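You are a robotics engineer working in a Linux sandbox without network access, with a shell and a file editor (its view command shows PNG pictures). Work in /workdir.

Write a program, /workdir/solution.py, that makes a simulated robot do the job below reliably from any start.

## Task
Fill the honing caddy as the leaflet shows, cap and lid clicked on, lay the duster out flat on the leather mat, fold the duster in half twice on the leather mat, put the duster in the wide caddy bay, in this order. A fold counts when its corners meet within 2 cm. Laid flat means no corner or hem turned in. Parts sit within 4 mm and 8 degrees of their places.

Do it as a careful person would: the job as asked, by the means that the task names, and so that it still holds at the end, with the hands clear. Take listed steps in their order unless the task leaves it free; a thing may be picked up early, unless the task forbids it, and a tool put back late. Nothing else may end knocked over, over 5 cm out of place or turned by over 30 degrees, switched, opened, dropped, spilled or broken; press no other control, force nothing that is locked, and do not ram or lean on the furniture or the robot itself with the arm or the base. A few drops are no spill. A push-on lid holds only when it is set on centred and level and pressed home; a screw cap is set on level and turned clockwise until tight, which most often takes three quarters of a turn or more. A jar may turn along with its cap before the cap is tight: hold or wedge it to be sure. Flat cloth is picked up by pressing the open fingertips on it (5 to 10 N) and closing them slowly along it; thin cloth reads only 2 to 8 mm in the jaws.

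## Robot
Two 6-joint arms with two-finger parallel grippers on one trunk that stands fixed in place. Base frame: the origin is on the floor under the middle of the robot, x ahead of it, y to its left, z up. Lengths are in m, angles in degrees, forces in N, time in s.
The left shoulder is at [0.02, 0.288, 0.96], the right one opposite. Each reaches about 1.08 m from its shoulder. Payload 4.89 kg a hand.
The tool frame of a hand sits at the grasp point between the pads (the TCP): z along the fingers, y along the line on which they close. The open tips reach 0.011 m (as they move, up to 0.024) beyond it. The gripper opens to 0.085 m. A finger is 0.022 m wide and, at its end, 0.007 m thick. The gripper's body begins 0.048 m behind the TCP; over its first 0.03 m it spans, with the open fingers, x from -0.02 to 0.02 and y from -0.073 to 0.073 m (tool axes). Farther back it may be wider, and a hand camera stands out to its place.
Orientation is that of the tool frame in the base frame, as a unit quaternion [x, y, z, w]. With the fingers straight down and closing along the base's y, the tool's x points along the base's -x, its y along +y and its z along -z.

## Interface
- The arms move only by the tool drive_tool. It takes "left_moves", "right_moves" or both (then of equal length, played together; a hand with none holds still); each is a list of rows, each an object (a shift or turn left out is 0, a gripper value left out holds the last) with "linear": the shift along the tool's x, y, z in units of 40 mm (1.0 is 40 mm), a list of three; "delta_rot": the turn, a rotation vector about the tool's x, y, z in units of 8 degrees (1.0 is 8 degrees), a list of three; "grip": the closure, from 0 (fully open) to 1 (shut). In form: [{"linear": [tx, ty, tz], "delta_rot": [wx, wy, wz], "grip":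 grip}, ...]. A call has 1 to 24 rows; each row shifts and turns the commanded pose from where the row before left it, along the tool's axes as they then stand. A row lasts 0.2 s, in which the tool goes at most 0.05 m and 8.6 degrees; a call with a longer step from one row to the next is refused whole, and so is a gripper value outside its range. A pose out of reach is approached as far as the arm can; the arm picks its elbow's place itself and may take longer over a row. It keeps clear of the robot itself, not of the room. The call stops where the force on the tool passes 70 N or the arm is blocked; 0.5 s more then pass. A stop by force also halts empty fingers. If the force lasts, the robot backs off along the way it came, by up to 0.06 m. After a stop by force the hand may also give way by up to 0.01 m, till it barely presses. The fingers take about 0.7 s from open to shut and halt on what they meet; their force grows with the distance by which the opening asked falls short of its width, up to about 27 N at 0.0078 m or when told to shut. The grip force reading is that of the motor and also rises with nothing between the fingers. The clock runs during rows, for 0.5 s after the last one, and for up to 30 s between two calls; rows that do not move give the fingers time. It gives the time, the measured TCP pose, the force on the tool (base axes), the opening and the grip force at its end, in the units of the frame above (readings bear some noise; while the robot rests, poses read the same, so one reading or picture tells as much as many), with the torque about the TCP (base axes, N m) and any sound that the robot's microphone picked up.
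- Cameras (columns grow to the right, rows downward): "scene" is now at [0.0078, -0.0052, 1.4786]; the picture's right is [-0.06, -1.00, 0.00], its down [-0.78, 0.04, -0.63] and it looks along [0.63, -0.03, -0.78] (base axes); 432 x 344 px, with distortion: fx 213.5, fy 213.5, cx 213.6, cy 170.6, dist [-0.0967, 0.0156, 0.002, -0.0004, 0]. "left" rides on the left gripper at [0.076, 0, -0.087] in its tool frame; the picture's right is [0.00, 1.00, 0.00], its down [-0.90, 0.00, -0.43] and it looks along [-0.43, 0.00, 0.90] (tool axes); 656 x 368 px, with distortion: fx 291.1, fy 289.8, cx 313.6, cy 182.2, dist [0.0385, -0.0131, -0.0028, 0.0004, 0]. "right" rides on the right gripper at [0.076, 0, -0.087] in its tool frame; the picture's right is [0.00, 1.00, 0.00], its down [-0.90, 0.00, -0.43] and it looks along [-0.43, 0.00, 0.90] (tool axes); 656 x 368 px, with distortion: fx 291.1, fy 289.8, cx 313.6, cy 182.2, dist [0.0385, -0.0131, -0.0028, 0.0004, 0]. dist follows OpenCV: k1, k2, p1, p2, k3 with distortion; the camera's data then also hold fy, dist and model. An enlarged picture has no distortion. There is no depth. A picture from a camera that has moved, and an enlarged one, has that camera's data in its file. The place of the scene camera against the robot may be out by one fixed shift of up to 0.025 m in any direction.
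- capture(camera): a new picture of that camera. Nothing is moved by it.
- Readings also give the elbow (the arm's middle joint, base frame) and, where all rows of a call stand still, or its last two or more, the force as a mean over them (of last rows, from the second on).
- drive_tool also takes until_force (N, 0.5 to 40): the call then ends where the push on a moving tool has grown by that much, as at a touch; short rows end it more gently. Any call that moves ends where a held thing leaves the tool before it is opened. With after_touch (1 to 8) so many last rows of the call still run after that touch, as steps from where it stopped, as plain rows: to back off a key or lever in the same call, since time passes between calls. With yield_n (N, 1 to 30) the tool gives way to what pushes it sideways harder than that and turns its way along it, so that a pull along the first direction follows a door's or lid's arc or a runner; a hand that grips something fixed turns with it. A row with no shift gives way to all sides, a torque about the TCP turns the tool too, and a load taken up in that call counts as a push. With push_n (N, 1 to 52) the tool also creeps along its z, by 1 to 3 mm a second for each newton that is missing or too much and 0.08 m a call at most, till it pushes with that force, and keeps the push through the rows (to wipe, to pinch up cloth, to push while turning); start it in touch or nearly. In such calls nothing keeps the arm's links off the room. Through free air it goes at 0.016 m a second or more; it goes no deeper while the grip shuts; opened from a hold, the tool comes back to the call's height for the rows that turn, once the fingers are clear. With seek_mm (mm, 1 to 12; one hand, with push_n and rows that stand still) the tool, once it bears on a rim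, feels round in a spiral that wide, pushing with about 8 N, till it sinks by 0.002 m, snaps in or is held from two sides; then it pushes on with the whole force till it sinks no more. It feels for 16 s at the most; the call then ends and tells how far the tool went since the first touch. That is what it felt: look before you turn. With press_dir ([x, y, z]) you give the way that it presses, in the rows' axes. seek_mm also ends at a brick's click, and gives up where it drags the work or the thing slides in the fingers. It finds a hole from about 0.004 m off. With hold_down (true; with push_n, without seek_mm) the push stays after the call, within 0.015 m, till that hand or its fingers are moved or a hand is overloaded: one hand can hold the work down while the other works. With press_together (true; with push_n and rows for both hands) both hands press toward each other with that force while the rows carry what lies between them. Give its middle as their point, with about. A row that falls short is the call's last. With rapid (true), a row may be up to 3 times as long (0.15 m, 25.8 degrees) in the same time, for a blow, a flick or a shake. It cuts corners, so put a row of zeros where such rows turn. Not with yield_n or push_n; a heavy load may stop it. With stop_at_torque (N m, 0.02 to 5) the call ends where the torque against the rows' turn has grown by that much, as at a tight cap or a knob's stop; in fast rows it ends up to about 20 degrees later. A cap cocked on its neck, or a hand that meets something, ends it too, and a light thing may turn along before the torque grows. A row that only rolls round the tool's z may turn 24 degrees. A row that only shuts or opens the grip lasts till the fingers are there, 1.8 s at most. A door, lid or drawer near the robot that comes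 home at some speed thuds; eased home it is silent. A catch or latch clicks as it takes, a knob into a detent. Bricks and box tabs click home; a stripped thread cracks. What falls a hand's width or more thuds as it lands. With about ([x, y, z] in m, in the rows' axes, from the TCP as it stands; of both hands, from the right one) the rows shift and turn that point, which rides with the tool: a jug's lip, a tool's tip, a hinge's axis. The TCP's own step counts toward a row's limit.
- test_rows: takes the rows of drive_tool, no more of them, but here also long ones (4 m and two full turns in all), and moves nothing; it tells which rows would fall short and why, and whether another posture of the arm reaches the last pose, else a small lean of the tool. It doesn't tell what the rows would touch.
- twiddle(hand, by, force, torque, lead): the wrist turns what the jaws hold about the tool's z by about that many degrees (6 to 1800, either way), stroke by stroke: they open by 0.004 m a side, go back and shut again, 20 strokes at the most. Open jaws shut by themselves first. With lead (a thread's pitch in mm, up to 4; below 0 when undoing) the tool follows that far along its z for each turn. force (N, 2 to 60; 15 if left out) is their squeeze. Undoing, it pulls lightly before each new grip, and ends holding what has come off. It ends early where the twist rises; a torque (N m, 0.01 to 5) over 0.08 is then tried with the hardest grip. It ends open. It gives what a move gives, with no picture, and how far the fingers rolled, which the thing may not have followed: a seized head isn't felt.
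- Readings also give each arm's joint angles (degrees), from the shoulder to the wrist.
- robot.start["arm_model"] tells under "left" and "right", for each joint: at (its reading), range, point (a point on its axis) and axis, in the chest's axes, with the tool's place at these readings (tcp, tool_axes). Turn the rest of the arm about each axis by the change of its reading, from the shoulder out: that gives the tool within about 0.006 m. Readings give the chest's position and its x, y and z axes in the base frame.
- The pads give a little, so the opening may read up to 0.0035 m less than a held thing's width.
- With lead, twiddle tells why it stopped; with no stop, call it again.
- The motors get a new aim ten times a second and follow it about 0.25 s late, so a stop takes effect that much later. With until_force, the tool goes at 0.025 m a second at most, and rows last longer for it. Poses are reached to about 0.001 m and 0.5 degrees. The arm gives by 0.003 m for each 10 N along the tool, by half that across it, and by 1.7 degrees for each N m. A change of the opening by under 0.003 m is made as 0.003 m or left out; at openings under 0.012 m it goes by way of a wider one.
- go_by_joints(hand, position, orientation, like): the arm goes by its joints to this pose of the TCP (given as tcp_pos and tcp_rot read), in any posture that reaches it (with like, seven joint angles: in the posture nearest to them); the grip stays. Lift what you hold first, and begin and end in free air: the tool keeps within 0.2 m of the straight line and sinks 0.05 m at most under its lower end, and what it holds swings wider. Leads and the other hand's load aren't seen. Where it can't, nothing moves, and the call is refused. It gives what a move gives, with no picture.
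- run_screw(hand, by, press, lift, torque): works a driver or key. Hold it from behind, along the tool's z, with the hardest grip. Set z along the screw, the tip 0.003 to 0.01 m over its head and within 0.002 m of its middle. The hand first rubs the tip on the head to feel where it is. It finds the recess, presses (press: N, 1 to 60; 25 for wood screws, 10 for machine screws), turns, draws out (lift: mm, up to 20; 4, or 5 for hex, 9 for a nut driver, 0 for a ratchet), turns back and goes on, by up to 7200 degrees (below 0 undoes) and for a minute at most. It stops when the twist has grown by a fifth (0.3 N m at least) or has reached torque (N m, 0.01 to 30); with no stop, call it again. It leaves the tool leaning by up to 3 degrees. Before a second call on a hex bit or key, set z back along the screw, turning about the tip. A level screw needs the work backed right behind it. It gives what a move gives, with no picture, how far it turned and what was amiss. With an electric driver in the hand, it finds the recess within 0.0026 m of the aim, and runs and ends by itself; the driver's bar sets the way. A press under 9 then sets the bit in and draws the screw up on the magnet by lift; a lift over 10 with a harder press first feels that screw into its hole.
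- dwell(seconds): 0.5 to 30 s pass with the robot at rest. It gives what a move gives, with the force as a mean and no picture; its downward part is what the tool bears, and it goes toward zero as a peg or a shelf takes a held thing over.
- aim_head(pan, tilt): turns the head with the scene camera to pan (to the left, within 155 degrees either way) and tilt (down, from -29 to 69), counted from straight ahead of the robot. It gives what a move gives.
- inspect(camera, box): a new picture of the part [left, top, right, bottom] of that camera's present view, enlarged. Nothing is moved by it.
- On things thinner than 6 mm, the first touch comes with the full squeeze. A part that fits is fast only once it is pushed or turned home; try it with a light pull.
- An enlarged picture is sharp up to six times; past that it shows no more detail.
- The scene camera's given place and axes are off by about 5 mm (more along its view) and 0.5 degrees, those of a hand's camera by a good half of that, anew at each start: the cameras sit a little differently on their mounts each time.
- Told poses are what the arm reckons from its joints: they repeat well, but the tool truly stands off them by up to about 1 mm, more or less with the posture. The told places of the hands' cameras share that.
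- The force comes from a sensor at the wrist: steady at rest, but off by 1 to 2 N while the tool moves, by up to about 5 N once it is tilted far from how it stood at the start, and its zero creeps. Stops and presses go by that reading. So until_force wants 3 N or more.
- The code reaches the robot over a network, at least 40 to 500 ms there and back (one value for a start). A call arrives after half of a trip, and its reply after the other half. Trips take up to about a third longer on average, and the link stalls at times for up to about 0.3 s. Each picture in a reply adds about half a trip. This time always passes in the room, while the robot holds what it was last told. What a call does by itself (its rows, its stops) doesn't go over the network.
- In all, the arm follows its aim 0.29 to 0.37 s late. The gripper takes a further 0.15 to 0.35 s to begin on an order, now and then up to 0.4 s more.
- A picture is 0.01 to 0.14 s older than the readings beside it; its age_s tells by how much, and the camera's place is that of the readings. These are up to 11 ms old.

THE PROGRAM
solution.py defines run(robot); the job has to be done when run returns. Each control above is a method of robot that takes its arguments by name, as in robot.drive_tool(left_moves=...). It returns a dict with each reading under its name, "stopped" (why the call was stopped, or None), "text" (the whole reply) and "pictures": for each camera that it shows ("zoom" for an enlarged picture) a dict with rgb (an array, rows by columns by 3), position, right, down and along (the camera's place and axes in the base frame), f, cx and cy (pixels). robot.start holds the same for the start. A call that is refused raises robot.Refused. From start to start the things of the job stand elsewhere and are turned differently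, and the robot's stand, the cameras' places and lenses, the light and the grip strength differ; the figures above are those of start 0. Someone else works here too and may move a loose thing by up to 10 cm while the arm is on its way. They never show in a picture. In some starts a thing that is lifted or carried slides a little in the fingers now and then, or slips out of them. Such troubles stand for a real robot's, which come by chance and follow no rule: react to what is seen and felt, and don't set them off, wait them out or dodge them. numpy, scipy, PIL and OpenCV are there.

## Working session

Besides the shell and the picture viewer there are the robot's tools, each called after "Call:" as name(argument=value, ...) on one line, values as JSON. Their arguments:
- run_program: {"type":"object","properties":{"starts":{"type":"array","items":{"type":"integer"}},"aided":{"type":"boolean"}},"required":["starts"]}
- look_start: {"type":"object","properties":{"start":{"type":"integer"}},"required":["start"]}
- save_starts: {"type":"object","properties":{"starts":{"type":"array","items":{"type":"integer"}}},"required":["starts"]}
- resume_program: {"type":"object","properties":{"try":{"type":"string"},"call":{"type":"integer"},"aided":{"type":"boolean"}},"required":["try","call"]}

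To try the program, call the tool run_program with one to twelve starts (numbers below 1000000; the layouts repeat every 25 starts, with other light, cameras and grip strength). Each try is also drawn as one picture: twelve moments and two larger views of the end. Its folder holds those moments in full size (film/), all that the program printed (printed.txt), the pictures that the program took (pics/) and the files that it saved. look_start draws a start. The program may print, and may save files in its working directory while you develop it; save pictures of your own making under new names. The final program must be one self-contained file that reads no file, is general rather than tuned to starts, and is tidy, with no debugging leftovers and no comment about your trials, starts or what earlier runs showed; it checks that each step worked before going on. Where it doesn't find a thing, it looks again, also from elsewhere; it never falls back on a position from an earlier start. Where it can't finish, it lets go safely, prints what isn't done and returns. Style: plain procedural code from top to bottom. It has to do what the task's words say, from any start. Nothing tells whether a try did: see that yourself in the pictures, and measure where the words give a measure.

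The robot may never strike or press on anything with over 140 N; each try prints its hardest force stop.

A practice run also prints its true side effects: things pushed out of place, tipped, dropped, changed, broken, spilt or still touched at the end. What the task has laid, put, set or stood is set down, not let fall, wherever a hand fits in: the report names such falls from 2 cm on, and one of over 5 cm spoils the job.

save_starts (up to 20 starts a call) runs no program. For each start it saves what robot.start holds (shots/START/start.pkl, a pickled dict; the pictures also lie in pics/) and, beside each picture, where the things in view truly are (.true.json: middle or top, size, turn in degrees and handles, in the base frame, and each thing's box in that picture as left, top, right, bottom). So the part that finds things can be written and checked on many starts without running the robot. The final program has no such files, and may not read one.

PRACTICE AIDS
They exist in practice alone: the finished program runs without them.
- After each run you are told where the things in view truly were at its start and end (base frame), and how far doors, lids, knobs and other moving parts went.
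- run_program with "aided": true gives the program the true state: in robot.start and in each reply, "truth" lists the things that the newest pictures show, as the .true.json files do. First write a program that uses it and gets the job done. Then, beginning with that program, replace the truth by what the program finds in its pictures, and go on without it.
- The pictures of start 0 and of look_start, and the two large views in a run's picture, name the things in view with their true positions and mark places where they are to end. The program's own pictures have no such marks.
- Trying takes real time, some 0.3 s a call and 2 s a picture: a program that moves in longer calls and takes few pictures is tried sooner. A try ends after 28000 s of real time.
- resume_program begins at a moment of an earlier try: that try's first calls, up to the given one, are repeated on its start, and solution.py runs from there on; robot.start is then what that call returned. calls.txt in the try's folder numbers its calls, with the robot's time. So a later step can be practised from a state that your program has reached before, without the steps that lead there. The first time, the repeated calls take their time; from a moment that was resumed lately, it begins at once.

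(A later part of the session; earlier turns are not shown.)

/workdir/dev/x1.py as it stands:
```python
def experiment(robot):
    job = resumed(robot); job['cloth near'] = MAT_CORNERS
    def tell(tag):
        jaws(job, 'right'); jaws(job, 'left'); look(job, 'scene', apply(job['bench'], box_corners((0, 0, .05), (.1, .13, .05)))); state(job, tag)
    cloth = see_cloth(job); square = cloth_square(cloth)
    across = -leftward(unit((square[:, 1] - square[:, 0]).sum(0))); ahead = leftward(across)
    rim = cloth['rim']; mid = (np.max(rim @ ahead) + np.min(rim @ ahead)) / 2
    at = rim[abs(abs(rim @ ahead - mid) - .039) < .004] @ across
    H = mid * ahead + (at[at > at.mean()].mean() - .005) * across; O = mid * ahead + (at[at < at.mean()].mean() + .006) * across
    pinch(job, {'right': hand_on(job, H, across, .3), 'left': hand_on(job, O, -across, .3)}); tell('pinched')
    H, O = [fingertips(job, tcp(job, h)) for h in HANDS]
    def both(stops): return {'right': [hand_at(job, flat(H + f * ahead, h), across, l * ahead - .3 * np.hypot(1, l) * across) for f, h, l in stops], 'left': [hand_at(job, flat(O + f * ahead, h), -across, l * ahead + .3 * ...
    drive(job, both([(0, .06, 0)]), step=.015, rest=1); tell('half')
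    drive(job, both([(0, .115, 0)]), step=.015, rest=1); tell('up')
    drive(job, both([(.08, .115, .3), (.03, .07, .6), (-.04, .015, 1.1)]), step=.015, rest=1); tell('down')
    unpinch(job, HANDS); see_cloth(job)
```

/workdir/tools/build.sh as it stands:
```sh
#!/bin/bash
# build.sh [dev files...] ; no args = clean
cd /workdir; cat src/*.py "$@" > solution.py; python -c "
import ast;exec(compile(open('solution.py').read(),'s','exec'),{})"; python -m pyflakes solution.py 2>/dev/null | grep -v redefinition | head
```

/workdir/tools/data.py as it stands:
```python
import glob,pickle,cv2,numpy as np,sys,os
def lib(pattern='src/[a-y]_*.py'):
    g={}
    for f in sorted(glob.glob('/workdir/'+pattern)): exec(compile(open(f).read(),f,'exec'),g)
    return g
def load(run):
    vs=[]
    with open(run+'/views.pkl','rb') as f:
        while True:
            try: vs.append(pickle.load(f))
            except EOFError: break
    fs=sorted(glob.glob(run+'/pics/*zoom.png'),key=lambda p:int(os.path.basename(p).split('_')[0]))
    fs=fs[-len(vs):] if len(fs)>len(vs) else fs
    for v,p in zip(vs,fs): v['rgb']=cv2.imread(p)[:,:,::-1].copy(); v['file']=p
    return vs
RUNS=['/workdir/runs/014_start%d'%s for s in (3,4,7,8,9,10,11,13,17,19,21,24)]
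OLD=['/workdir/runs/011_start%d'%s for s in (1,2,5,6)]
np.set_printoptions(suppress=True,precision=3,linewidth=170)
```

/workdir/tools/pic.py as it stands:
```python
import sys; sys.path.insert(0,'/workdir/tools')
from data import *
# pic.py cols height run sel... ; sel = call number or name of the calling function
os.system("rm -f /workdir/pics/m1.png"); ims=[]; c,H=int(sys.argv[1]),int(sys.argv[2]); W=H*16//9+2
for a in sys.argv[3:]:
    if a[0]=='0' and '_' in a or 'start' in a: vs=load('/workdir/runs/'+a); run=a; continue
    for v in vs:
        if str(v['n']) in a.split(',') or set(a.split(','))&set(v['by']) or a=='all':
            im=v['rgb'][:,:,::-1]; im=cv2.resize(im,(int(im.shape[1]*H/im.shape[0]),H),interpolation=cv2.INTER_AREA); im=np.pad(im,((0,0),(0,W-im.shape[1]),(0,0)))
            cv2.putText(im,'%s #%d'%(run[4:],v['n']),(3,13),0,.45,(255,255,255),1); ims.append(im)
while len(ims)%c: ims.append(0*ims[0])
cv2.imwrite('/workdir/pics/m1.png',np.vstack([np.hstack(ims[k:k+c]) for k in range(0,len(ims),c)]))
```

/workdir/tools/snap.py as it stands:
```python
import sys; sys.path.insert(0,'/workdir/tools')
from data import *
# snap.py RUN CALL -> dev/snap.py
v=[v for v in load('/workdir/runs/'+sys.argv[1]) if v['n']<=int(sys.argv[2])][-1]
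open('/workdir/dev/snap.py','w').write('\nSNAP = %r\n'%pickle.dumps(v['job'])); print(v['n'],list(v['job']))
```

View /workdir/pics/m1.png

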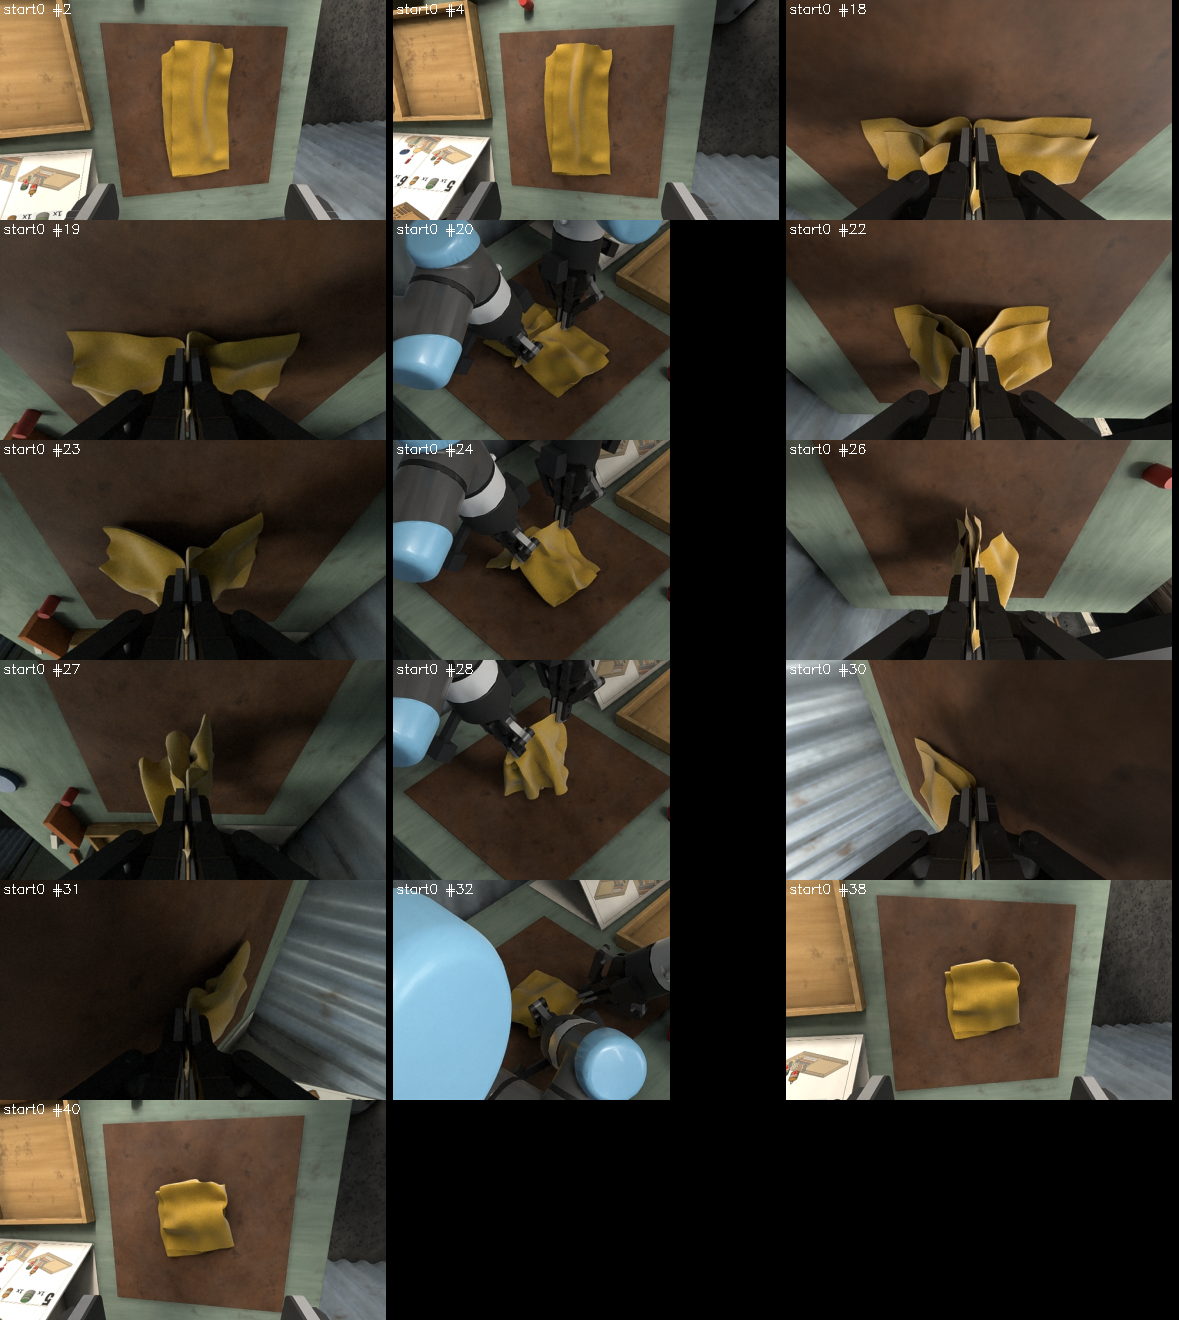

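```bash
cd /workdir; cat src/e_things.py; sed -i 's/both(\[(.08, .115, .3), (.03, .07, .6), (-.04, .015, 1.1)\])/both([(.13, .115, .3), (.08, .07, .6), (0, .02, 1.1), (-.09, .015, 1.1)])/; s/tell(.half.)//; s/tell(.pinched.)//' dev/x1.py; tools/build.sh dev/hook.py dev/clothlib.py dev/snap.py dev/x1.py
```

```text
# ---------------------------------------------------------------- the things (sizes in mm)

def bar(x, y, low, high):
    return np.array(list(itertools.product((-x, x), (-y, y), (low, high)))) / 1000


def bevelled(x, y, high, edge=0.9):
    return np.vstack([bar(x - a, y - b, c, high - c) for a, b, c in edge * (1 - np.eye(3))])


def lathe(*rings):
    return np.array([radius * heading(angle) + z * UP for radius, z in rings for angle in range(0, 360, 8)]) / 1000


def shape(kind, pieces, solids):
    """Pieces are convex, coloured and meant for seeing; solids (half x, half y, low, high, round) for keeping clear."""
    solids = [(x / 1000, y / 1000, low / 1000, high / 1000, is_round) for x, y, low, high, is_round in solids]
    hull = np.vstack([1000 * (lathe((x, low), (x, high)) if is_round else bar(x, y, low, high))
                      for x, y, low, high, is_round in solids])
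    return {"kind": kind, "pieces": pieces, "solids": solids, "hull": hull, "round": solids[0][4],
            "height": hull[:, 2].max(), "middle": hull[:, 2].max() / 2 * UP, "span": norm(np.ptp(hull, axis=0))}


GRADES = {"coarse": "grey", "medium": "orange", "fine": "white"}
SHAPES = {
    "mat": shape("mat", [(bar(153, 153, 0, 3), "leather")], [(153, 153, 0, 3, False)]),
    "caddy": shape("caddy", [(bar(175, 105, 0, 30), "wood")], [(175, 105, 0, 30, False)]),
    **{grade + " bench stone": shape("bench stone", [(bevelled(50, 7, 42), colour)], [(50, 7, 0, 42, False)])
       for grade, colour in GRADES.items()},
    **{grade + " slip stone": shape("slip stone", [(bevelled(6.5, 6.5, 75), colour)], [(6.5, 6.5, 0, 75, False)])
       for grade, colour in GRADES.items()},
    "brush": shape("brush", [(bevelled(6.5, 6.5, 75), "green"), (lathe((6.3, 88), (7, 108)), "yellow")],
                   [(6.5, 6.5, 0, 108, False)]),
    "bottle": shape("bottle", [(lathe((22, 0), (22, 60), (7.7, 76)), "yellow white"),
                               (lathe((5.2, 80), (5.2, 91), (2.2, 100)), "white")],
                    [(22, 22, 0, 62, True), (15, 15, 62, 70, True), (8, 8, 70, 80, True), (5, 5, 80, 100, True)]),
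    "pot": shape("pot", [(lathe((21, 0), (22, 1), (22, 39), (19.3, 47.5)), "steel label paste"),
                         (lathe((18, 47.5)), "paste"), (lathe((22.2, 22.5), (22.2, 38.5)), "label")],
                 [(22, 22, 0, 39, True), (20.4, 20.4, 39, 47.5, True)]),
    "cap": shape("cap", [(lathe((9, 0), (9, 21), (7, 28)), "red")], [(9, 9, 0, 28, True)]),
    "lid": shape("lid", [(lathe((23.5, 0), (23.5, 11), (22, 13)), "blue")], [(23.5, 23.5, 0, 13, True)]),
}

# Where each part belongs, in the leaflet's order: what takes it, and the place of its foot there.
SEATS = {
    "coarse bench stone": ("caddy", (97.4, -24.1, 8)),
    "medium bench stone": ("caddy", (97.4, -55.1, 8)),
    "fine bench stone": ("caddy", (97.4, -86.1, 8)),
    "fine slip stone": ("caddy", (116.5, 16.9, 8)),
    "medium slip stone": ("caddy", (79.5, 16.9, 8)),
    "coarse slip stone": ("caddy", (42.5, 16.9, 8)),
    "brush": ("caddy", (153.5, 16.9, 8)),
    "pot": ("caddy", (130.3, 70.8, 8)),
    "bottle": ("caddy", (56.8, 70.8, 8)),
    "lid": ("pot", (0, 0, 40.5)),
    "cap": ("bottle", (0, 0, 79.5)),
}
DOTS = np.array([(42.5, 34, 30), (79.5, 34, 30), (116.5, 34, 30),
                 (161.4, -24.1, 30), (161.4, -55.1, 30), (161.4, -86.1, 30)]) / 1000
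BENCH_HEIGHT = 0.74

# The workplace, from the middle of the mat: along the bench, toward the wall, up (m).
BENCH_TOP = ((-0.213, -0.363, -0.1), (1.3, 0.26, 0))
FREE_TOP = ((-0.22, -0.37, 0), (0.88, 0.25, 0))
FURNITURE = [BENCH_TOP, ((-1, 0.27, -1), (2, 0.5, 1.5)), ((-1, 0.22, 0.45), (2, 0.5, 0.58)),
             ((0.17, 0.01, -0.1), (0.62, 0.26, 0.015)),
             ((0.17, 0.04, 0), (1.3, 0.26, 0.07)), ((0.17, 0.075, 0), (1.3, 0.26, 0.14)),
             ((0.17, 0.11, 0), (1.3, 0.26, 0.21)), ((0.17, 0.145, 0), (1.3, 0.26, 0.28)),
             ((0.755, -0.245, 0), (0.815, -0.085, 0.022)), ((0.88, -0.3, 0), (1.3, 0.26, 0.35))]


def solids_of(name, T):
    return [block(T, (-x, -y, low), (x, y, high), is_round) for x, y, low, high, is_round in SHAPES[name]["solids"]]


def things_as_solids(job, ignore=()):
    return [solid for name, T in job["things"].items() if name not in ignore for solid in solids_of(name, T)]


def obstacles(job, ignore=()):
    room = [block(job["bench"], low, high) for low, high in FURNITURE]
    return stack_solids(room + things_as_solids(job, ignore) + ([] if "duster" in ignore else job["heap"]))


def within(T, box, points, spare=0.0):
    q = apply(inverse(T), points)[..., :2]
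    return np.all((q > np.array(box[0][:2]) - spare) & (q < np.array(box[1][:2]) + spare), axis=-1)


def resting(name, axes, spot):
    """The pose of a thing with these axes that lies on the spot with its middle above it."""
    middle, low = axes @ SHAPES[name]["middle"], (SHAPES[name]["hull"] @ axes[2]).min()
    return pose(np.array(spot) - [middle[0], middle[1], low], axes)


def ways_to_lie(name):
    """The ways a thing can lie on a level top, the usual one first."""
    upright, over, side, end = np.eye(3), turn([1, 0, 0], 180), turn([1, 0, 0], 90), turn([0, 1, 0], 90)
    return {"bench stone": [upright, side, end], "slip stone": [side, upright], "brush": [side, upright],
            "bottle": [upright, side], "pot": [upright, side], "cap": [upright, side],
            }.get(SHAPES[name]["kind"], [upright])
```

Call:
resume_program(try="036_start0", call=205, aided=true)

```text
start 0: the program ran to its end; ended at 441 s after 35 calls; force stops 0; side effects: none; picture: runs/038_start0/film.png
truly, at the start (base frame, m): honing caddy middle [0.845, -0.231, 0.755], turned -42.0 degrees; coarse bench stone middle [0.736, -0.326, 0.761], turned -47.0 degrees; coarse slip stone middle [0.796, -0.433, 0.746], turned 0.0 degrees; medium bench stone middle [0.613, -0.2, 0.761], turned -38.0 degrees; medium slip stone middle [0.698, -0.377, 0.746], turned -135.0 degrees; fine bench stone middle [0.939, -0.603, 0.761], turned -161.0 degrees; fine slip stone middle [0.623, -0.312, 0.746], turned -135.0 degrees; brass wire brush middle [0.87, -0.542, 0.746], turned -129.0 degrees; honing oil bottle middle [1.028, -0.412, 0.79], turned 98.0 degrees; polishing paste pot middle [1.102, -0.459, 0.764], turned 71.0 degrees; nozzle cap middle [0.577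, -0.114, 0.754], turned -62.0 degrees; paste pot lid middle [0.487, -0.163, 0.746], turned 53.0 degrees; duster middle [0.421, -0.048, 0.754], its own corners [[0.529, -0.089, 0.749], [0.482, -0.117, 0.744], [0.306, -0.001, 0.741], [0.477, 0.046, 0.741]], 41% lying open; leather mat top [0.651, 0.092, 0.743], turned -45.0 degrees; wide caddy bay top [0.79, -0.182, 0.748], turned -42.0 degrees
truly, at the end (base frame, m): honing caddy middle [0.845, -0.231, 0.755], turned -42.0 degrees; medium bench stone middle [0.613, -0.2, 0.761], turned -38.0 degrees; honing oil bottle middle [1.028, -0.412, 0.79], turned 98.0 degrees; nozzle cap middle [0.573, -0.118, 0.754], turned -61.0 degrees; paste pot lid middle [0.487, -0.163, 0.746], turned 53.0 degrees; duster middle [0.614, 0.049, 0.753], its own corners [[0.664, 0.033, 0.744], [0.693, 0.06, 0.749], [0.695, 0.048, 0.747], [0.683, 0.039, 0.752]], 24% lying open; leather mat top [0.651, 0.092, 0.743], turned -45.0 degrees; wide caddy bay top [0.79, -0.182, 0.748], turned -42.0 degrees
calls 31 real 208 cpu 1
```

```bash
cd /workdir; grep -E 'CLOTH|!!' runs/038_start0/log.txt | grep -v touch$ | cut -c1-260;  python tools/pic.py 4 200 038_start0 tell,see_cloth; tail -1 runs/038_start0/calls.txt
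```

```text
#4 CLOTH area 0.52 [119 114 230 227] [[42,-128,4],[50,-106,4],[53,121,4],[55,113,16]] sides [ 23 228  15 241] 0.5 top 23.0 real 10
#13 CLOTH pinched [[56,-92,9],[64,-88,4],[58,84,4],[55,70,9]] sides [ 11 172  15 162] 0.37 top 37.0 real 100
#18 CLOTH up [[42,-39,35],[50,10,21],[52,10,23],[53,29,48]] sides [52  4 32 71] 0.13 top 139.0 real 125
#23 CLOTH down [[50,-30,4],[51,9,10],[62,2,7],[58,-17,14]] sides [39 14 20 18] 0.23 top 35.0 real 179
#24 CLOTH down [[50,-30,4],[51,9,10],[62,2,7],[58,-17,14]] sides [39 14 20 18] 0.23 top 35.0 real 180
#31 CLOTH area 0.24 [102 115 116  97] [[50,-30,4],[52,9,9],[62,2,7],[60,-12,12]] sides [40 12 16 22] 0.24 top 31.0 real 208
240 440.8 s inspect
```

View /workdir/pics/m1.png

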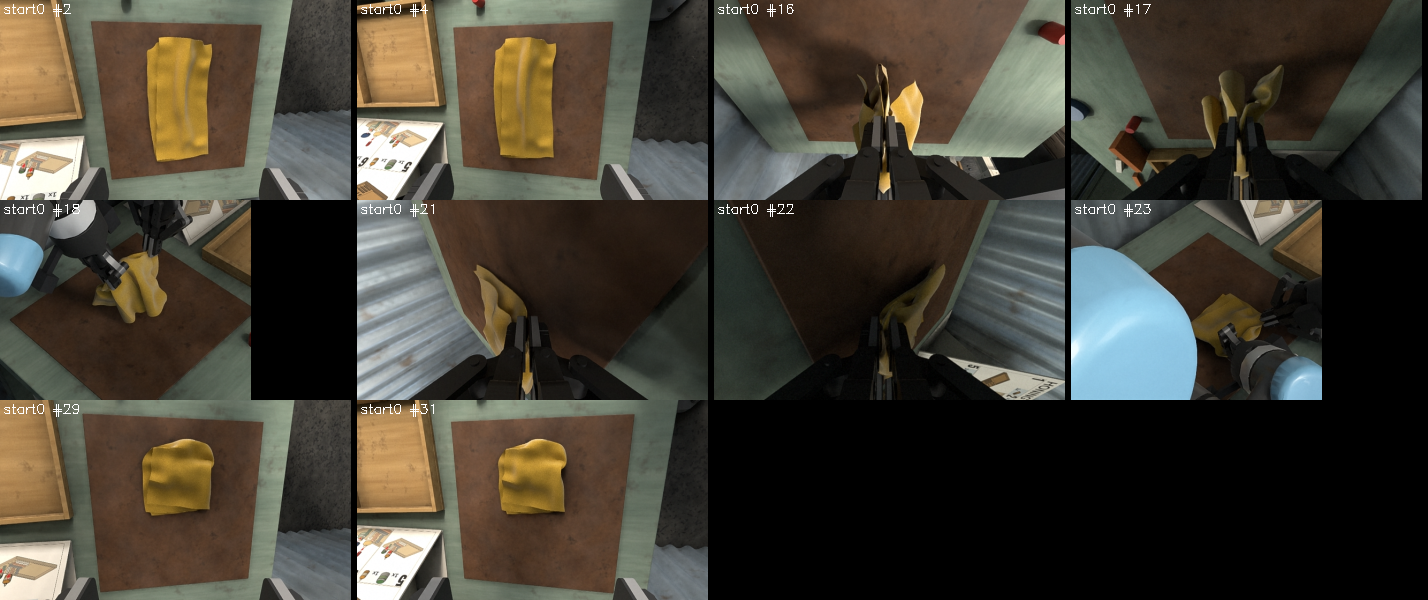

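```bash
cd /workdir && wc -l src/*.py dev/*.py tools/*
```

```text
    181 src/a_kin.py
    138 src/b_move.py
     74 src/c_cam.py
     59 src/d_colour.py
    103 src/e_things.py
    252 src/f_see.py
    121 src/g_survey.py
    148 src/h_plan.py
    265 src/i_parts.py
    125 src/j_cloth_see.py
    265 src/k_cloth.py
     15 src/z_run.py
     26 dev/cloth1.py
      8 dev/cloth2.py
     28 dev/clothlib.py
     37 dev/col1.py
     15 dev/col2.py
     79 dev/hook.py
     62 dev/main1.py
     36 dev/main2.py
     49 dev/meas1.py
     23 dev/meas2.py
     30 dev/meas3.py
      2 dev/snap.py
     21 dev/survey1.py
     42 dev/survey2.py
     34 dev/t_corner.py
     15 dev/t_kin.py
     13 dev/t_lay.py
     28 dev/t_paint.py
     30 dev/t_plan.py
     13 dev/t_reach.py
     16 dev/t_reach2.py
     14 dev/t_seat.py
     36 dev/t_see.py
     16 dev/x1.py
      4 tools/build.sh
     18 tools/data.py
     11 tools/draw.py
      4 tools/ed.py
     12 tools/layouts.py
      2 tools/lg.sh
     15 tools/mont.py
     12 tools/pic.py
     17 tools/seq.py
     12 tools/show.py
      5 tools/snap.py
     16 tools/top.py
   2547 total
```

```bash
cd /workdir && cat src/k_cloth.py
```

```text
# ---------------------------------------------------------------- handling the duster

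ALONG, BACK = np.eye(3)[:2]
HANDS = {"right": 1, "left": -1}
PINCH_OPENING, PINCH_INSET, ONE_LAYER = 0.072, 0.013, 0.0014
STILL = {"linear": [0, 0, 0]}


def on_top(point, height=0.0):
    """The point at this height above the mat or the bare bench, whichever is there."""
    return flat(point, height + MAT_THICK * (np.abs(point[:2]).max() < MAT_HALF))


def is_level(start, end, spare):
    """Whether a strip of this half width lies all on the mat or all on the bare bench."""
    strip = np.vstack([np.linspace(start, end, 6) + side * spare * leftward(unit(end - start)) for side in (-1, 1)])
    return np.ptp([on_top(point)[2] for point in strip]) == 0 and within(np.eye(4), BENCH_TOP, strip).all()


def hand_at(job, place, camera_side, pointing=0.0):
    """The tool pose with the shut fingertips at this place, and the fingers pointing down and so much aside."""
    return job["bench"] @ pose(place, tool_axes(pointing - UP, camera_side)) @ pose(-tip_reach(0) * UP)


def hand_on(job, place, camera_side, lean=0.0):
    """The tool pose with the fingertips bearing on this place, and the wrist leaning to the camera's side."""
    T = hand_at(job, on_top(place), camera_side, -lean * camera_side)
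    return T @ pose([-0.011 * np.sign(lean), 0, 0])


def fingertips(job, T):
    return apply(inverse(job["bench"]) @ T, tip_reach(0) * UP)


def abreast(job, stops, spacing, across=-BACK, aside=0.0):
    """Paths of both hands side by side, through stops: how far ahead of the mat's middle, how high, how leaning."""
    splay, ahead = {"left": 0, "right": np.clip(6 * (0.2 - spacing), 0, 0.6)}, leftward(across)
    return {hand: [hand_at(job, flat(far * ahead + (side * spacing / 2 - aside) * across, height + 0.01 * splay[hand]),
                           side * across, lean * ahead - splay[hand] * across) for far, height, lean in stops]
            for hand, side in HANDS.items()}


def is_clear(job, paths, opening):
    """Whether the arms can go through these poses together, clear of the room and of each other."""
    solids, last = obstacles(job, ["mat", "duster"]), {}
    legs = len(next(iter(paths.values()))) - 1
    for at in np.linspace(0, legs, 4 * legs + 1):
        balls = []
        for hand, path in paths.items():
            joints = solve_arm(hand, blend(path[int(at)], path[min(int(at) + 1, legs)], at % 1), 5)
            if joints is None or np.abs(joints - last.get(hand, joints)).max() > 90:
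                return False
            last[hand] = joints
            balls.append(arm_balls(hand, joints, opening if at == 0 else 0.0))
        if distance_to(solids, np.vstack(balls) * [1, 1, 1, 1.1] + [0, 0, 0.006, 0]) < 0.003:
            return False
        if len(balls) == 2 and distance_between(*balls) < 0:
            return False
    return True


def rise(job, hands, by, **options):
    return drive(job, {hand: [shifted(tcp(job, hand), by * UP)] for hand in hands}, **options)


def wrench(job, hand):
    return np.array([force(job, hand), job["now"][hand + "_ft_torque"]]) @ tcp(job, hand)[:3, :3]


def touch_down(job, poses, opening):
    """Sets the fingertips on the cloth; gives what each wrist read just before, or None if it couldn't get there."""
    poses = {hand: poses[hand] @ pose((tip_reach(0) - tip_reach(opening)) * UP) for hand in HANDS if hand in poses}
    if not all(get_to(job, hand, shifted(T, 0.07 * UP), opening) for hand, T in poses.items()):
        return None
    drive(job, {hand: [shifted(T, 0.015 * UP)] for hand, T in poses.items()}, step=0.02, rest=2)
    free = {hand: wrench(job, hand) for hand in poses}
    for hand, T in poses.items():
        drive(job, {hand: [shifted(T, -0.003 * UP)]}, step=0.004, until_force=5)
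    return free


def pinch(job, poses, opening=PINCH_OPENING):
    """Presses both open fingertips evenly on the cloth and gathers it; gives the least thickness that a hand holds."""
    free = touch_down(job, poses, opening)
    if free is None:
        return 0.0
    off_middle = dict.fromkeys(poses, 0.0)
    for _ in range(5):
        rows = {hand + "_moves": [{"delta_rot": [-3 * off, 0, 0]}, STILL, STILL, STILL] for hand, off in off_middle.items()}
        note(job, job["robot"].drive_tool(**rows, push_n=8))
        for hand in poses:
            push, torque = wrench(job, hand) - free[hand]
            off_middle[hand] = float(np.clip((torque[0] + tip_reach(opening) * push[1]) / min(push[2], -4), -0.04, 0.04))
        if max(map(abs, off_middle.values())) < 0.012:
            break
    for _ in range(4):
        count = int(max(gap(job, hand) for hand in poses) / 0.008) + 2
        rows = {hand + "_moves": [{"grip": closure(width * (width > 0.013))} for width in np.linspace(gap(job, hand), 0, count)[1:]]
                + [STILL] * 2 for hand in poses}
        if not note(job, job["robot"].drive_tool(**rows, push_n=8))["stopped"]:
            break
    rise(job, poses, 0.008, step=0.004, rest=1)
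    held = [gap(job, hand) for hand in poses]
    if min(held) < ONE_LAYER or max(held) > 0.012:
        unpinch(job, poses, max(held) + 0.03)
        return 0.0
    return min(held)


def unpinch(job, hands, opening=0.03):
    """Opens leaning fingers upward and upright ones to both sides, and draws them off the cloth."""
    poses = {hand: tcp(job, hand) for hand in hands}
    poses = {hand: T @ pose([0, opening / 2 * np.clip(3 * T[2, 1], -1, 1), 0]) for hand, T in poses.items()}
    drive(job, {hand: [T] for hand, T in poses.items()}, step=opening / 4, openings=dict.fromkeys(hands, opening), rest=2)
    away = {hand: -0.09 * T[2, 1] * flat(T[:3, 1]) for hand, T in poses.items()}
    drive(job, {hand: [shifted(T, away[hand] + 0.015 * UP), shifted(T, away[hand] + 0.06 * UP)] for hand, T in poses.items()}, step=0.015)


def trail(job, paths, step=0.02):
    """Trails the held cloth along these paths; if the hands are stopped on the way, they set it down there."""
    stopped = drive(job, paths, step=step, rest=1)
    if stopped:
        rise(job, paths, 0.02 - min(fingertips(job, tcp(job, hand))[2] for hand in paths), step=0.005, until_force=6)
        unpinch(job, paths)
    return not stopped


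def smooth_out(job, way):
    """Undoes both pinches: the front fingertips press on the cloth's last strip and draw it this way as they open."""
    widths, rows = np.minimum(np.arange(0.014, 0.122, 0.005), 0.084), {}
    for first in (STILL, {"grip": closure(widths[0])}):
        note(job, job["robot"].drive_tool(left_moves=[first], right_moves=[first]))
        for hand in HANDS:
            rise(job, [hand], -0.016, step=0.003, until_force=4)
    for hand in HANDS:
        axes = job["bench"][:3, :3].T @ tcp(job, hand)[:3, :3]
        front = np.column_stack([0 * widths, np.sign(way @ axes[:, 1]) * widths / 2, tip_reach(widths)])
        rows[hand + "_moves"] = [STILL] * 2 + [{"linear": ((0.005 * way @ axes - shift) / 0.04).tolist(), "grip": closure(width)}
                                               for shift, width in zip(np.diff(front, axis=0), widths[1:])] + [STILL]
    note(job, job["robot"].drive_tool(**rows, push_n=6))
    rise(job, HANDS, 0.06, step=0.015)


def corner_holds(job, hand, corner, side):
    """Ways to pinch the cloth near a corner, best on this one of its two hems."""
    tip, inward, hem = corner["tip"], corner["inward"], corner["hems"][side]
    holds = [(cost + 1.5 * (corner["runs"][side] < 0.06), tip + 0.06 * hem + (1 - 2 * side) * inset * leftward(hem), hem, inset, 0.15)
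             for cost, inset in ((0, PINCH_INSET), (0.4, 0.028), (1.0, 0.043))] + [(1, tip + 0.043 * inward, inward, 0.03, 0.19)]
    if corner["angle"] < 62:
        holds = [(1, tip + 0.022 * inward, leftward(inward), 0.015, 0.22), (3, tip + 0.043 * inward, inward, 0.03, 0.19)]
    holds = [{"cost": cost + 2 * abs(lean), "pose": hand_on(job, place, way * leftward(line), lean), "inset": inset, "drop": drop}
             for cost, place, line, inset, drop in holds if is_level(place - 0.043 * line, place + 0.043 * line, 0.012)
             for way in (1, -1) for lean in (0, 0.25, -0.25, 0.5, -0.5)]
    return [hold for hold in holds if is_clear(job, {hand: [hold["pose"]]}, PINCH_OPENING)]


def plan_lay(job, cloth, mistrust):
    """How both hands take the duster up by two neighbouring corners, and which way they trail it, the same face up."""
    corners, options = cloth_corners(cloth), []
    holds = {(k, hand, side): corner_holds(job, hand, corner, side) for k, corner in enumerate(corners) for hand in HANDS for side in (0, 1)}
    doubts = [corner["doubt"] + mistrust(corner["tip"]) for corner in corners]
    for (i, first), (k, second) in itertools.permutations(enumerate(corners), 2):
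        span, way_round = second["tip"] - first["tip"], (second["at"] - first["at"]) % len(cloth["rim"]) / 1000
        doubt = doubts[i] + doubts[k] + 80 * max(0, way_round - SIDE - 0.01) + np.interp(norm(span), (0, 0.16, 0.225), (4, 2.5, 0))
        for hands in itertools.permutations(HANDS):
            for A, B in itertools.product(holds[i, hands[0], 0], holds[k, hands[1], 1]):
                twist = 2 + (A["pose"][:3, 0] - B["pose"][:3, 0]) @ job["bench"][:3, :3] @ unit(span)
                options.append((doubt + A["cost"] + B["cost"] + 1.5 * twist, dict(zip(hands, (A, B))), -HANDS[hands[0]]))
    for _, pair, toward in sorted(options, key=lambda option: option[0])[:1500]:
        spacing = norm(fingertips(job, pair["left"]["pose"]) - fingertips(job, pair["right"]["pose"])) - 0.01
        drop = max(hold["drop"] for hold in pair.values())
        tops = abreast(job, [(0, drop + 0.04, 0.9)], spacing)
        paths = {hand: [hold["pose"], shifted(hold["pose"], 0.03 * UP), shifted(blend(hold["pose"], tops[hand][0], 0.3), 0.06 * UP), tops[hand][0]]
                 for hand, hold in pair.items()}
        if is_clear(job, paths, PINCH_OPENING):
            return {"paths": paths, "toward": toward, "drop": drop, "aside": (pair["right"]["inset"] - pair["left"]["inset"]) / 2}
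    return None


def lay(job, plan):
    """Takes the duster up, stretches it, trails it out on the mat and turns its last strip outward."""
    toward, drop = plan["toward"], plan["drop"]
    if not pinch(job, {hand: path[0] for hand, path in plan["paths"].items()}):
        return False
    job["cloth near"] = MAT_CORNERS
    top = (0, drop + 0.04, 0.9)
    if not trail(job, {hand: path[2:] for hand, path in plan["paths"].items()}, 0.03):
        return False
    drive(job, abreast(job, [top], SIDE - 0.01), step=0.0025, until_force=3)
    spacing = norm(fingertips(job, tcp(job, "right")) - fingertips(job, tcp(job, "left"))) - 0.005
    stops = [top] + [(-0.135 * toward, drop + height, 0.75 - 0.25 * toward) for height in (0.02, -0.01)]
    stops += [(far * toward + (drop - 0.15) * (toward - 1) / 2, height, lean * (0.44 * toward + 0.06))
              for far, height, lean in ((-0.025, 0.045, 0.6), (0.016, 0.038, 1), (0, 0.013, 1), (0.003, 0.013, -0.24))]
    if not trail(job, abreast(job, stops, spacing, aside=plan["aside"]), 0.025):
        return False
    smooth_out(job, toward * ALONG)
    return True


def stretch(job, square):
    """Presses on the two corners of the slackest side and draws them to their places on the mat."""
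    axes = turn(UP, np.clip(bearing((square[:, 1] - square[:, 0]).sum(0)) - 90, -6, 6))
    corners = square.reshape(4, 3)
    middle = np.clip(np.clip(0, (corners @ axes).max(0) - SIDE / 2, (corners @ axes).min(0) + SIDE / 2), -0.012, 0.012)
    outward = flat(list(itertools.product((-1, 1), repeat=2))) @ axes.T
    goals = flat(axes @ middle, MAT_THICK) + (SIDE / 2 + 0.001) * outward
    insets = 0.018 * unit(corners.mean(0) - corners)
    sides = sorted([(1, 3), (0, 2), (3, 2), (1, 0)],
                   key=lambda side: norm(corners[side[0]] - corners[side[1]]) - ((goals - corners) * outward)[list(side)].sum() / 2)
    for side, lean in itertools.product(sides, (0.15, 0.45, 0.8)):
        paths = {}
        for hand, k in zip(("left", "right"), side):
            shoulder = apply(inverse(job["bench"]), ARM_BASE * [1, HANDS[hand], 1])
            paths[hand] = [hand_on(job, place + insets[k], unit(flat(shoulder - corners[k])), lean) for place in (corners[k], goals[k])]
        if is_clear(job, paths, 0.0) and touch_down(job, {hand: path[0] for hand, path in paths.items()}, 0.0):
            drive(job, {hand: [shifted(tcp(job, hand), flat(last[:3, 3] - first[:3, 3], -0.0005))]
                        for hand, (first, last) in paths.items()}, step=0.008, push_n=6, rest=1)
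            rise(job, paths, 0.06, step=0.02)
            return True
    return False


def lay_out(job):
    """Works on the duster till it lies flat on the mat; gives how it looks then, or None."""
    chance, toward = np.random.default_rng(0), 0
    for attempt in range(ATTEMPTS):
        cloth = see_cloth(job)
        if cloth is None or lies_as(cloth, SIDE, SIDE, 0.012):
            return cloth
        front = np.max(toward * cloth["rim"][:, 0])
        plan = plan_lay(job, cloth, lambda tip: (toward * tip[0] > front - 0.07) + chance.uniform(0, attempt / 8))
        toward = plan["toward"] if plan and lay(job, plan) else 0
    see_cloth(job)
    return None


ATTEMPTS = 5


def fold_once(job, square):
    """Pinches up the middle line at both side hems and lays the two halves down on one another."""
    right, left = square.mean(0) + 0.005 * ALONG
    across, spacing = unit(right - left), norm(right - left) - 2 * PINCH_INSET
    poses = {hand: hand_on(job, (left + right + side * spacing * across) / 2, side * across) for hand, side in HANDS.items()}
    if not is_clear(job, {hand: [T] for hand, T in poses.items()}, PINCH_OPENING) or not pinch(job, poses):
        return False
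    rise(job, HANDS, 0.07, step=0.015)
    if not trail(job, abreast(job, [(0.02, 0.115, 0.2), (0.09, 0.115, 0.5), (0.04, 0.075, 0.7), (-0.04, 0.012, 1.2)], spacing - 0.002), 0.015):
        return False
    unpinch(job, HANDS)
    return True


def fold_again(job, square, inset=0.03):
    """Pinches up the middle line of both layers, near the first fold, and lays the halves on one another."""
    spine, hems = square.mean(1)
    across = unit(hems - spine)
    if not pinch(job, {"right": hand_on(job, spine + inset * across, -across)}):
        return False
    rise(job, ["right"], 0.07, step=0.015)
    aside = (inset - SIDE / 4) * ALONG
    stops = [(0.01, 0.11, 0.1), (0.03, 0.11, 0.3), (-0.02, 0.07, 0.7), (-0.09, 0.014, 1.2)]
    return trail(job, {"right": [hand_at(job, flat(aside + far * BACK, height), -ALONG, lean * BACK) for far, height, lean in stops]}, 0.015)
```

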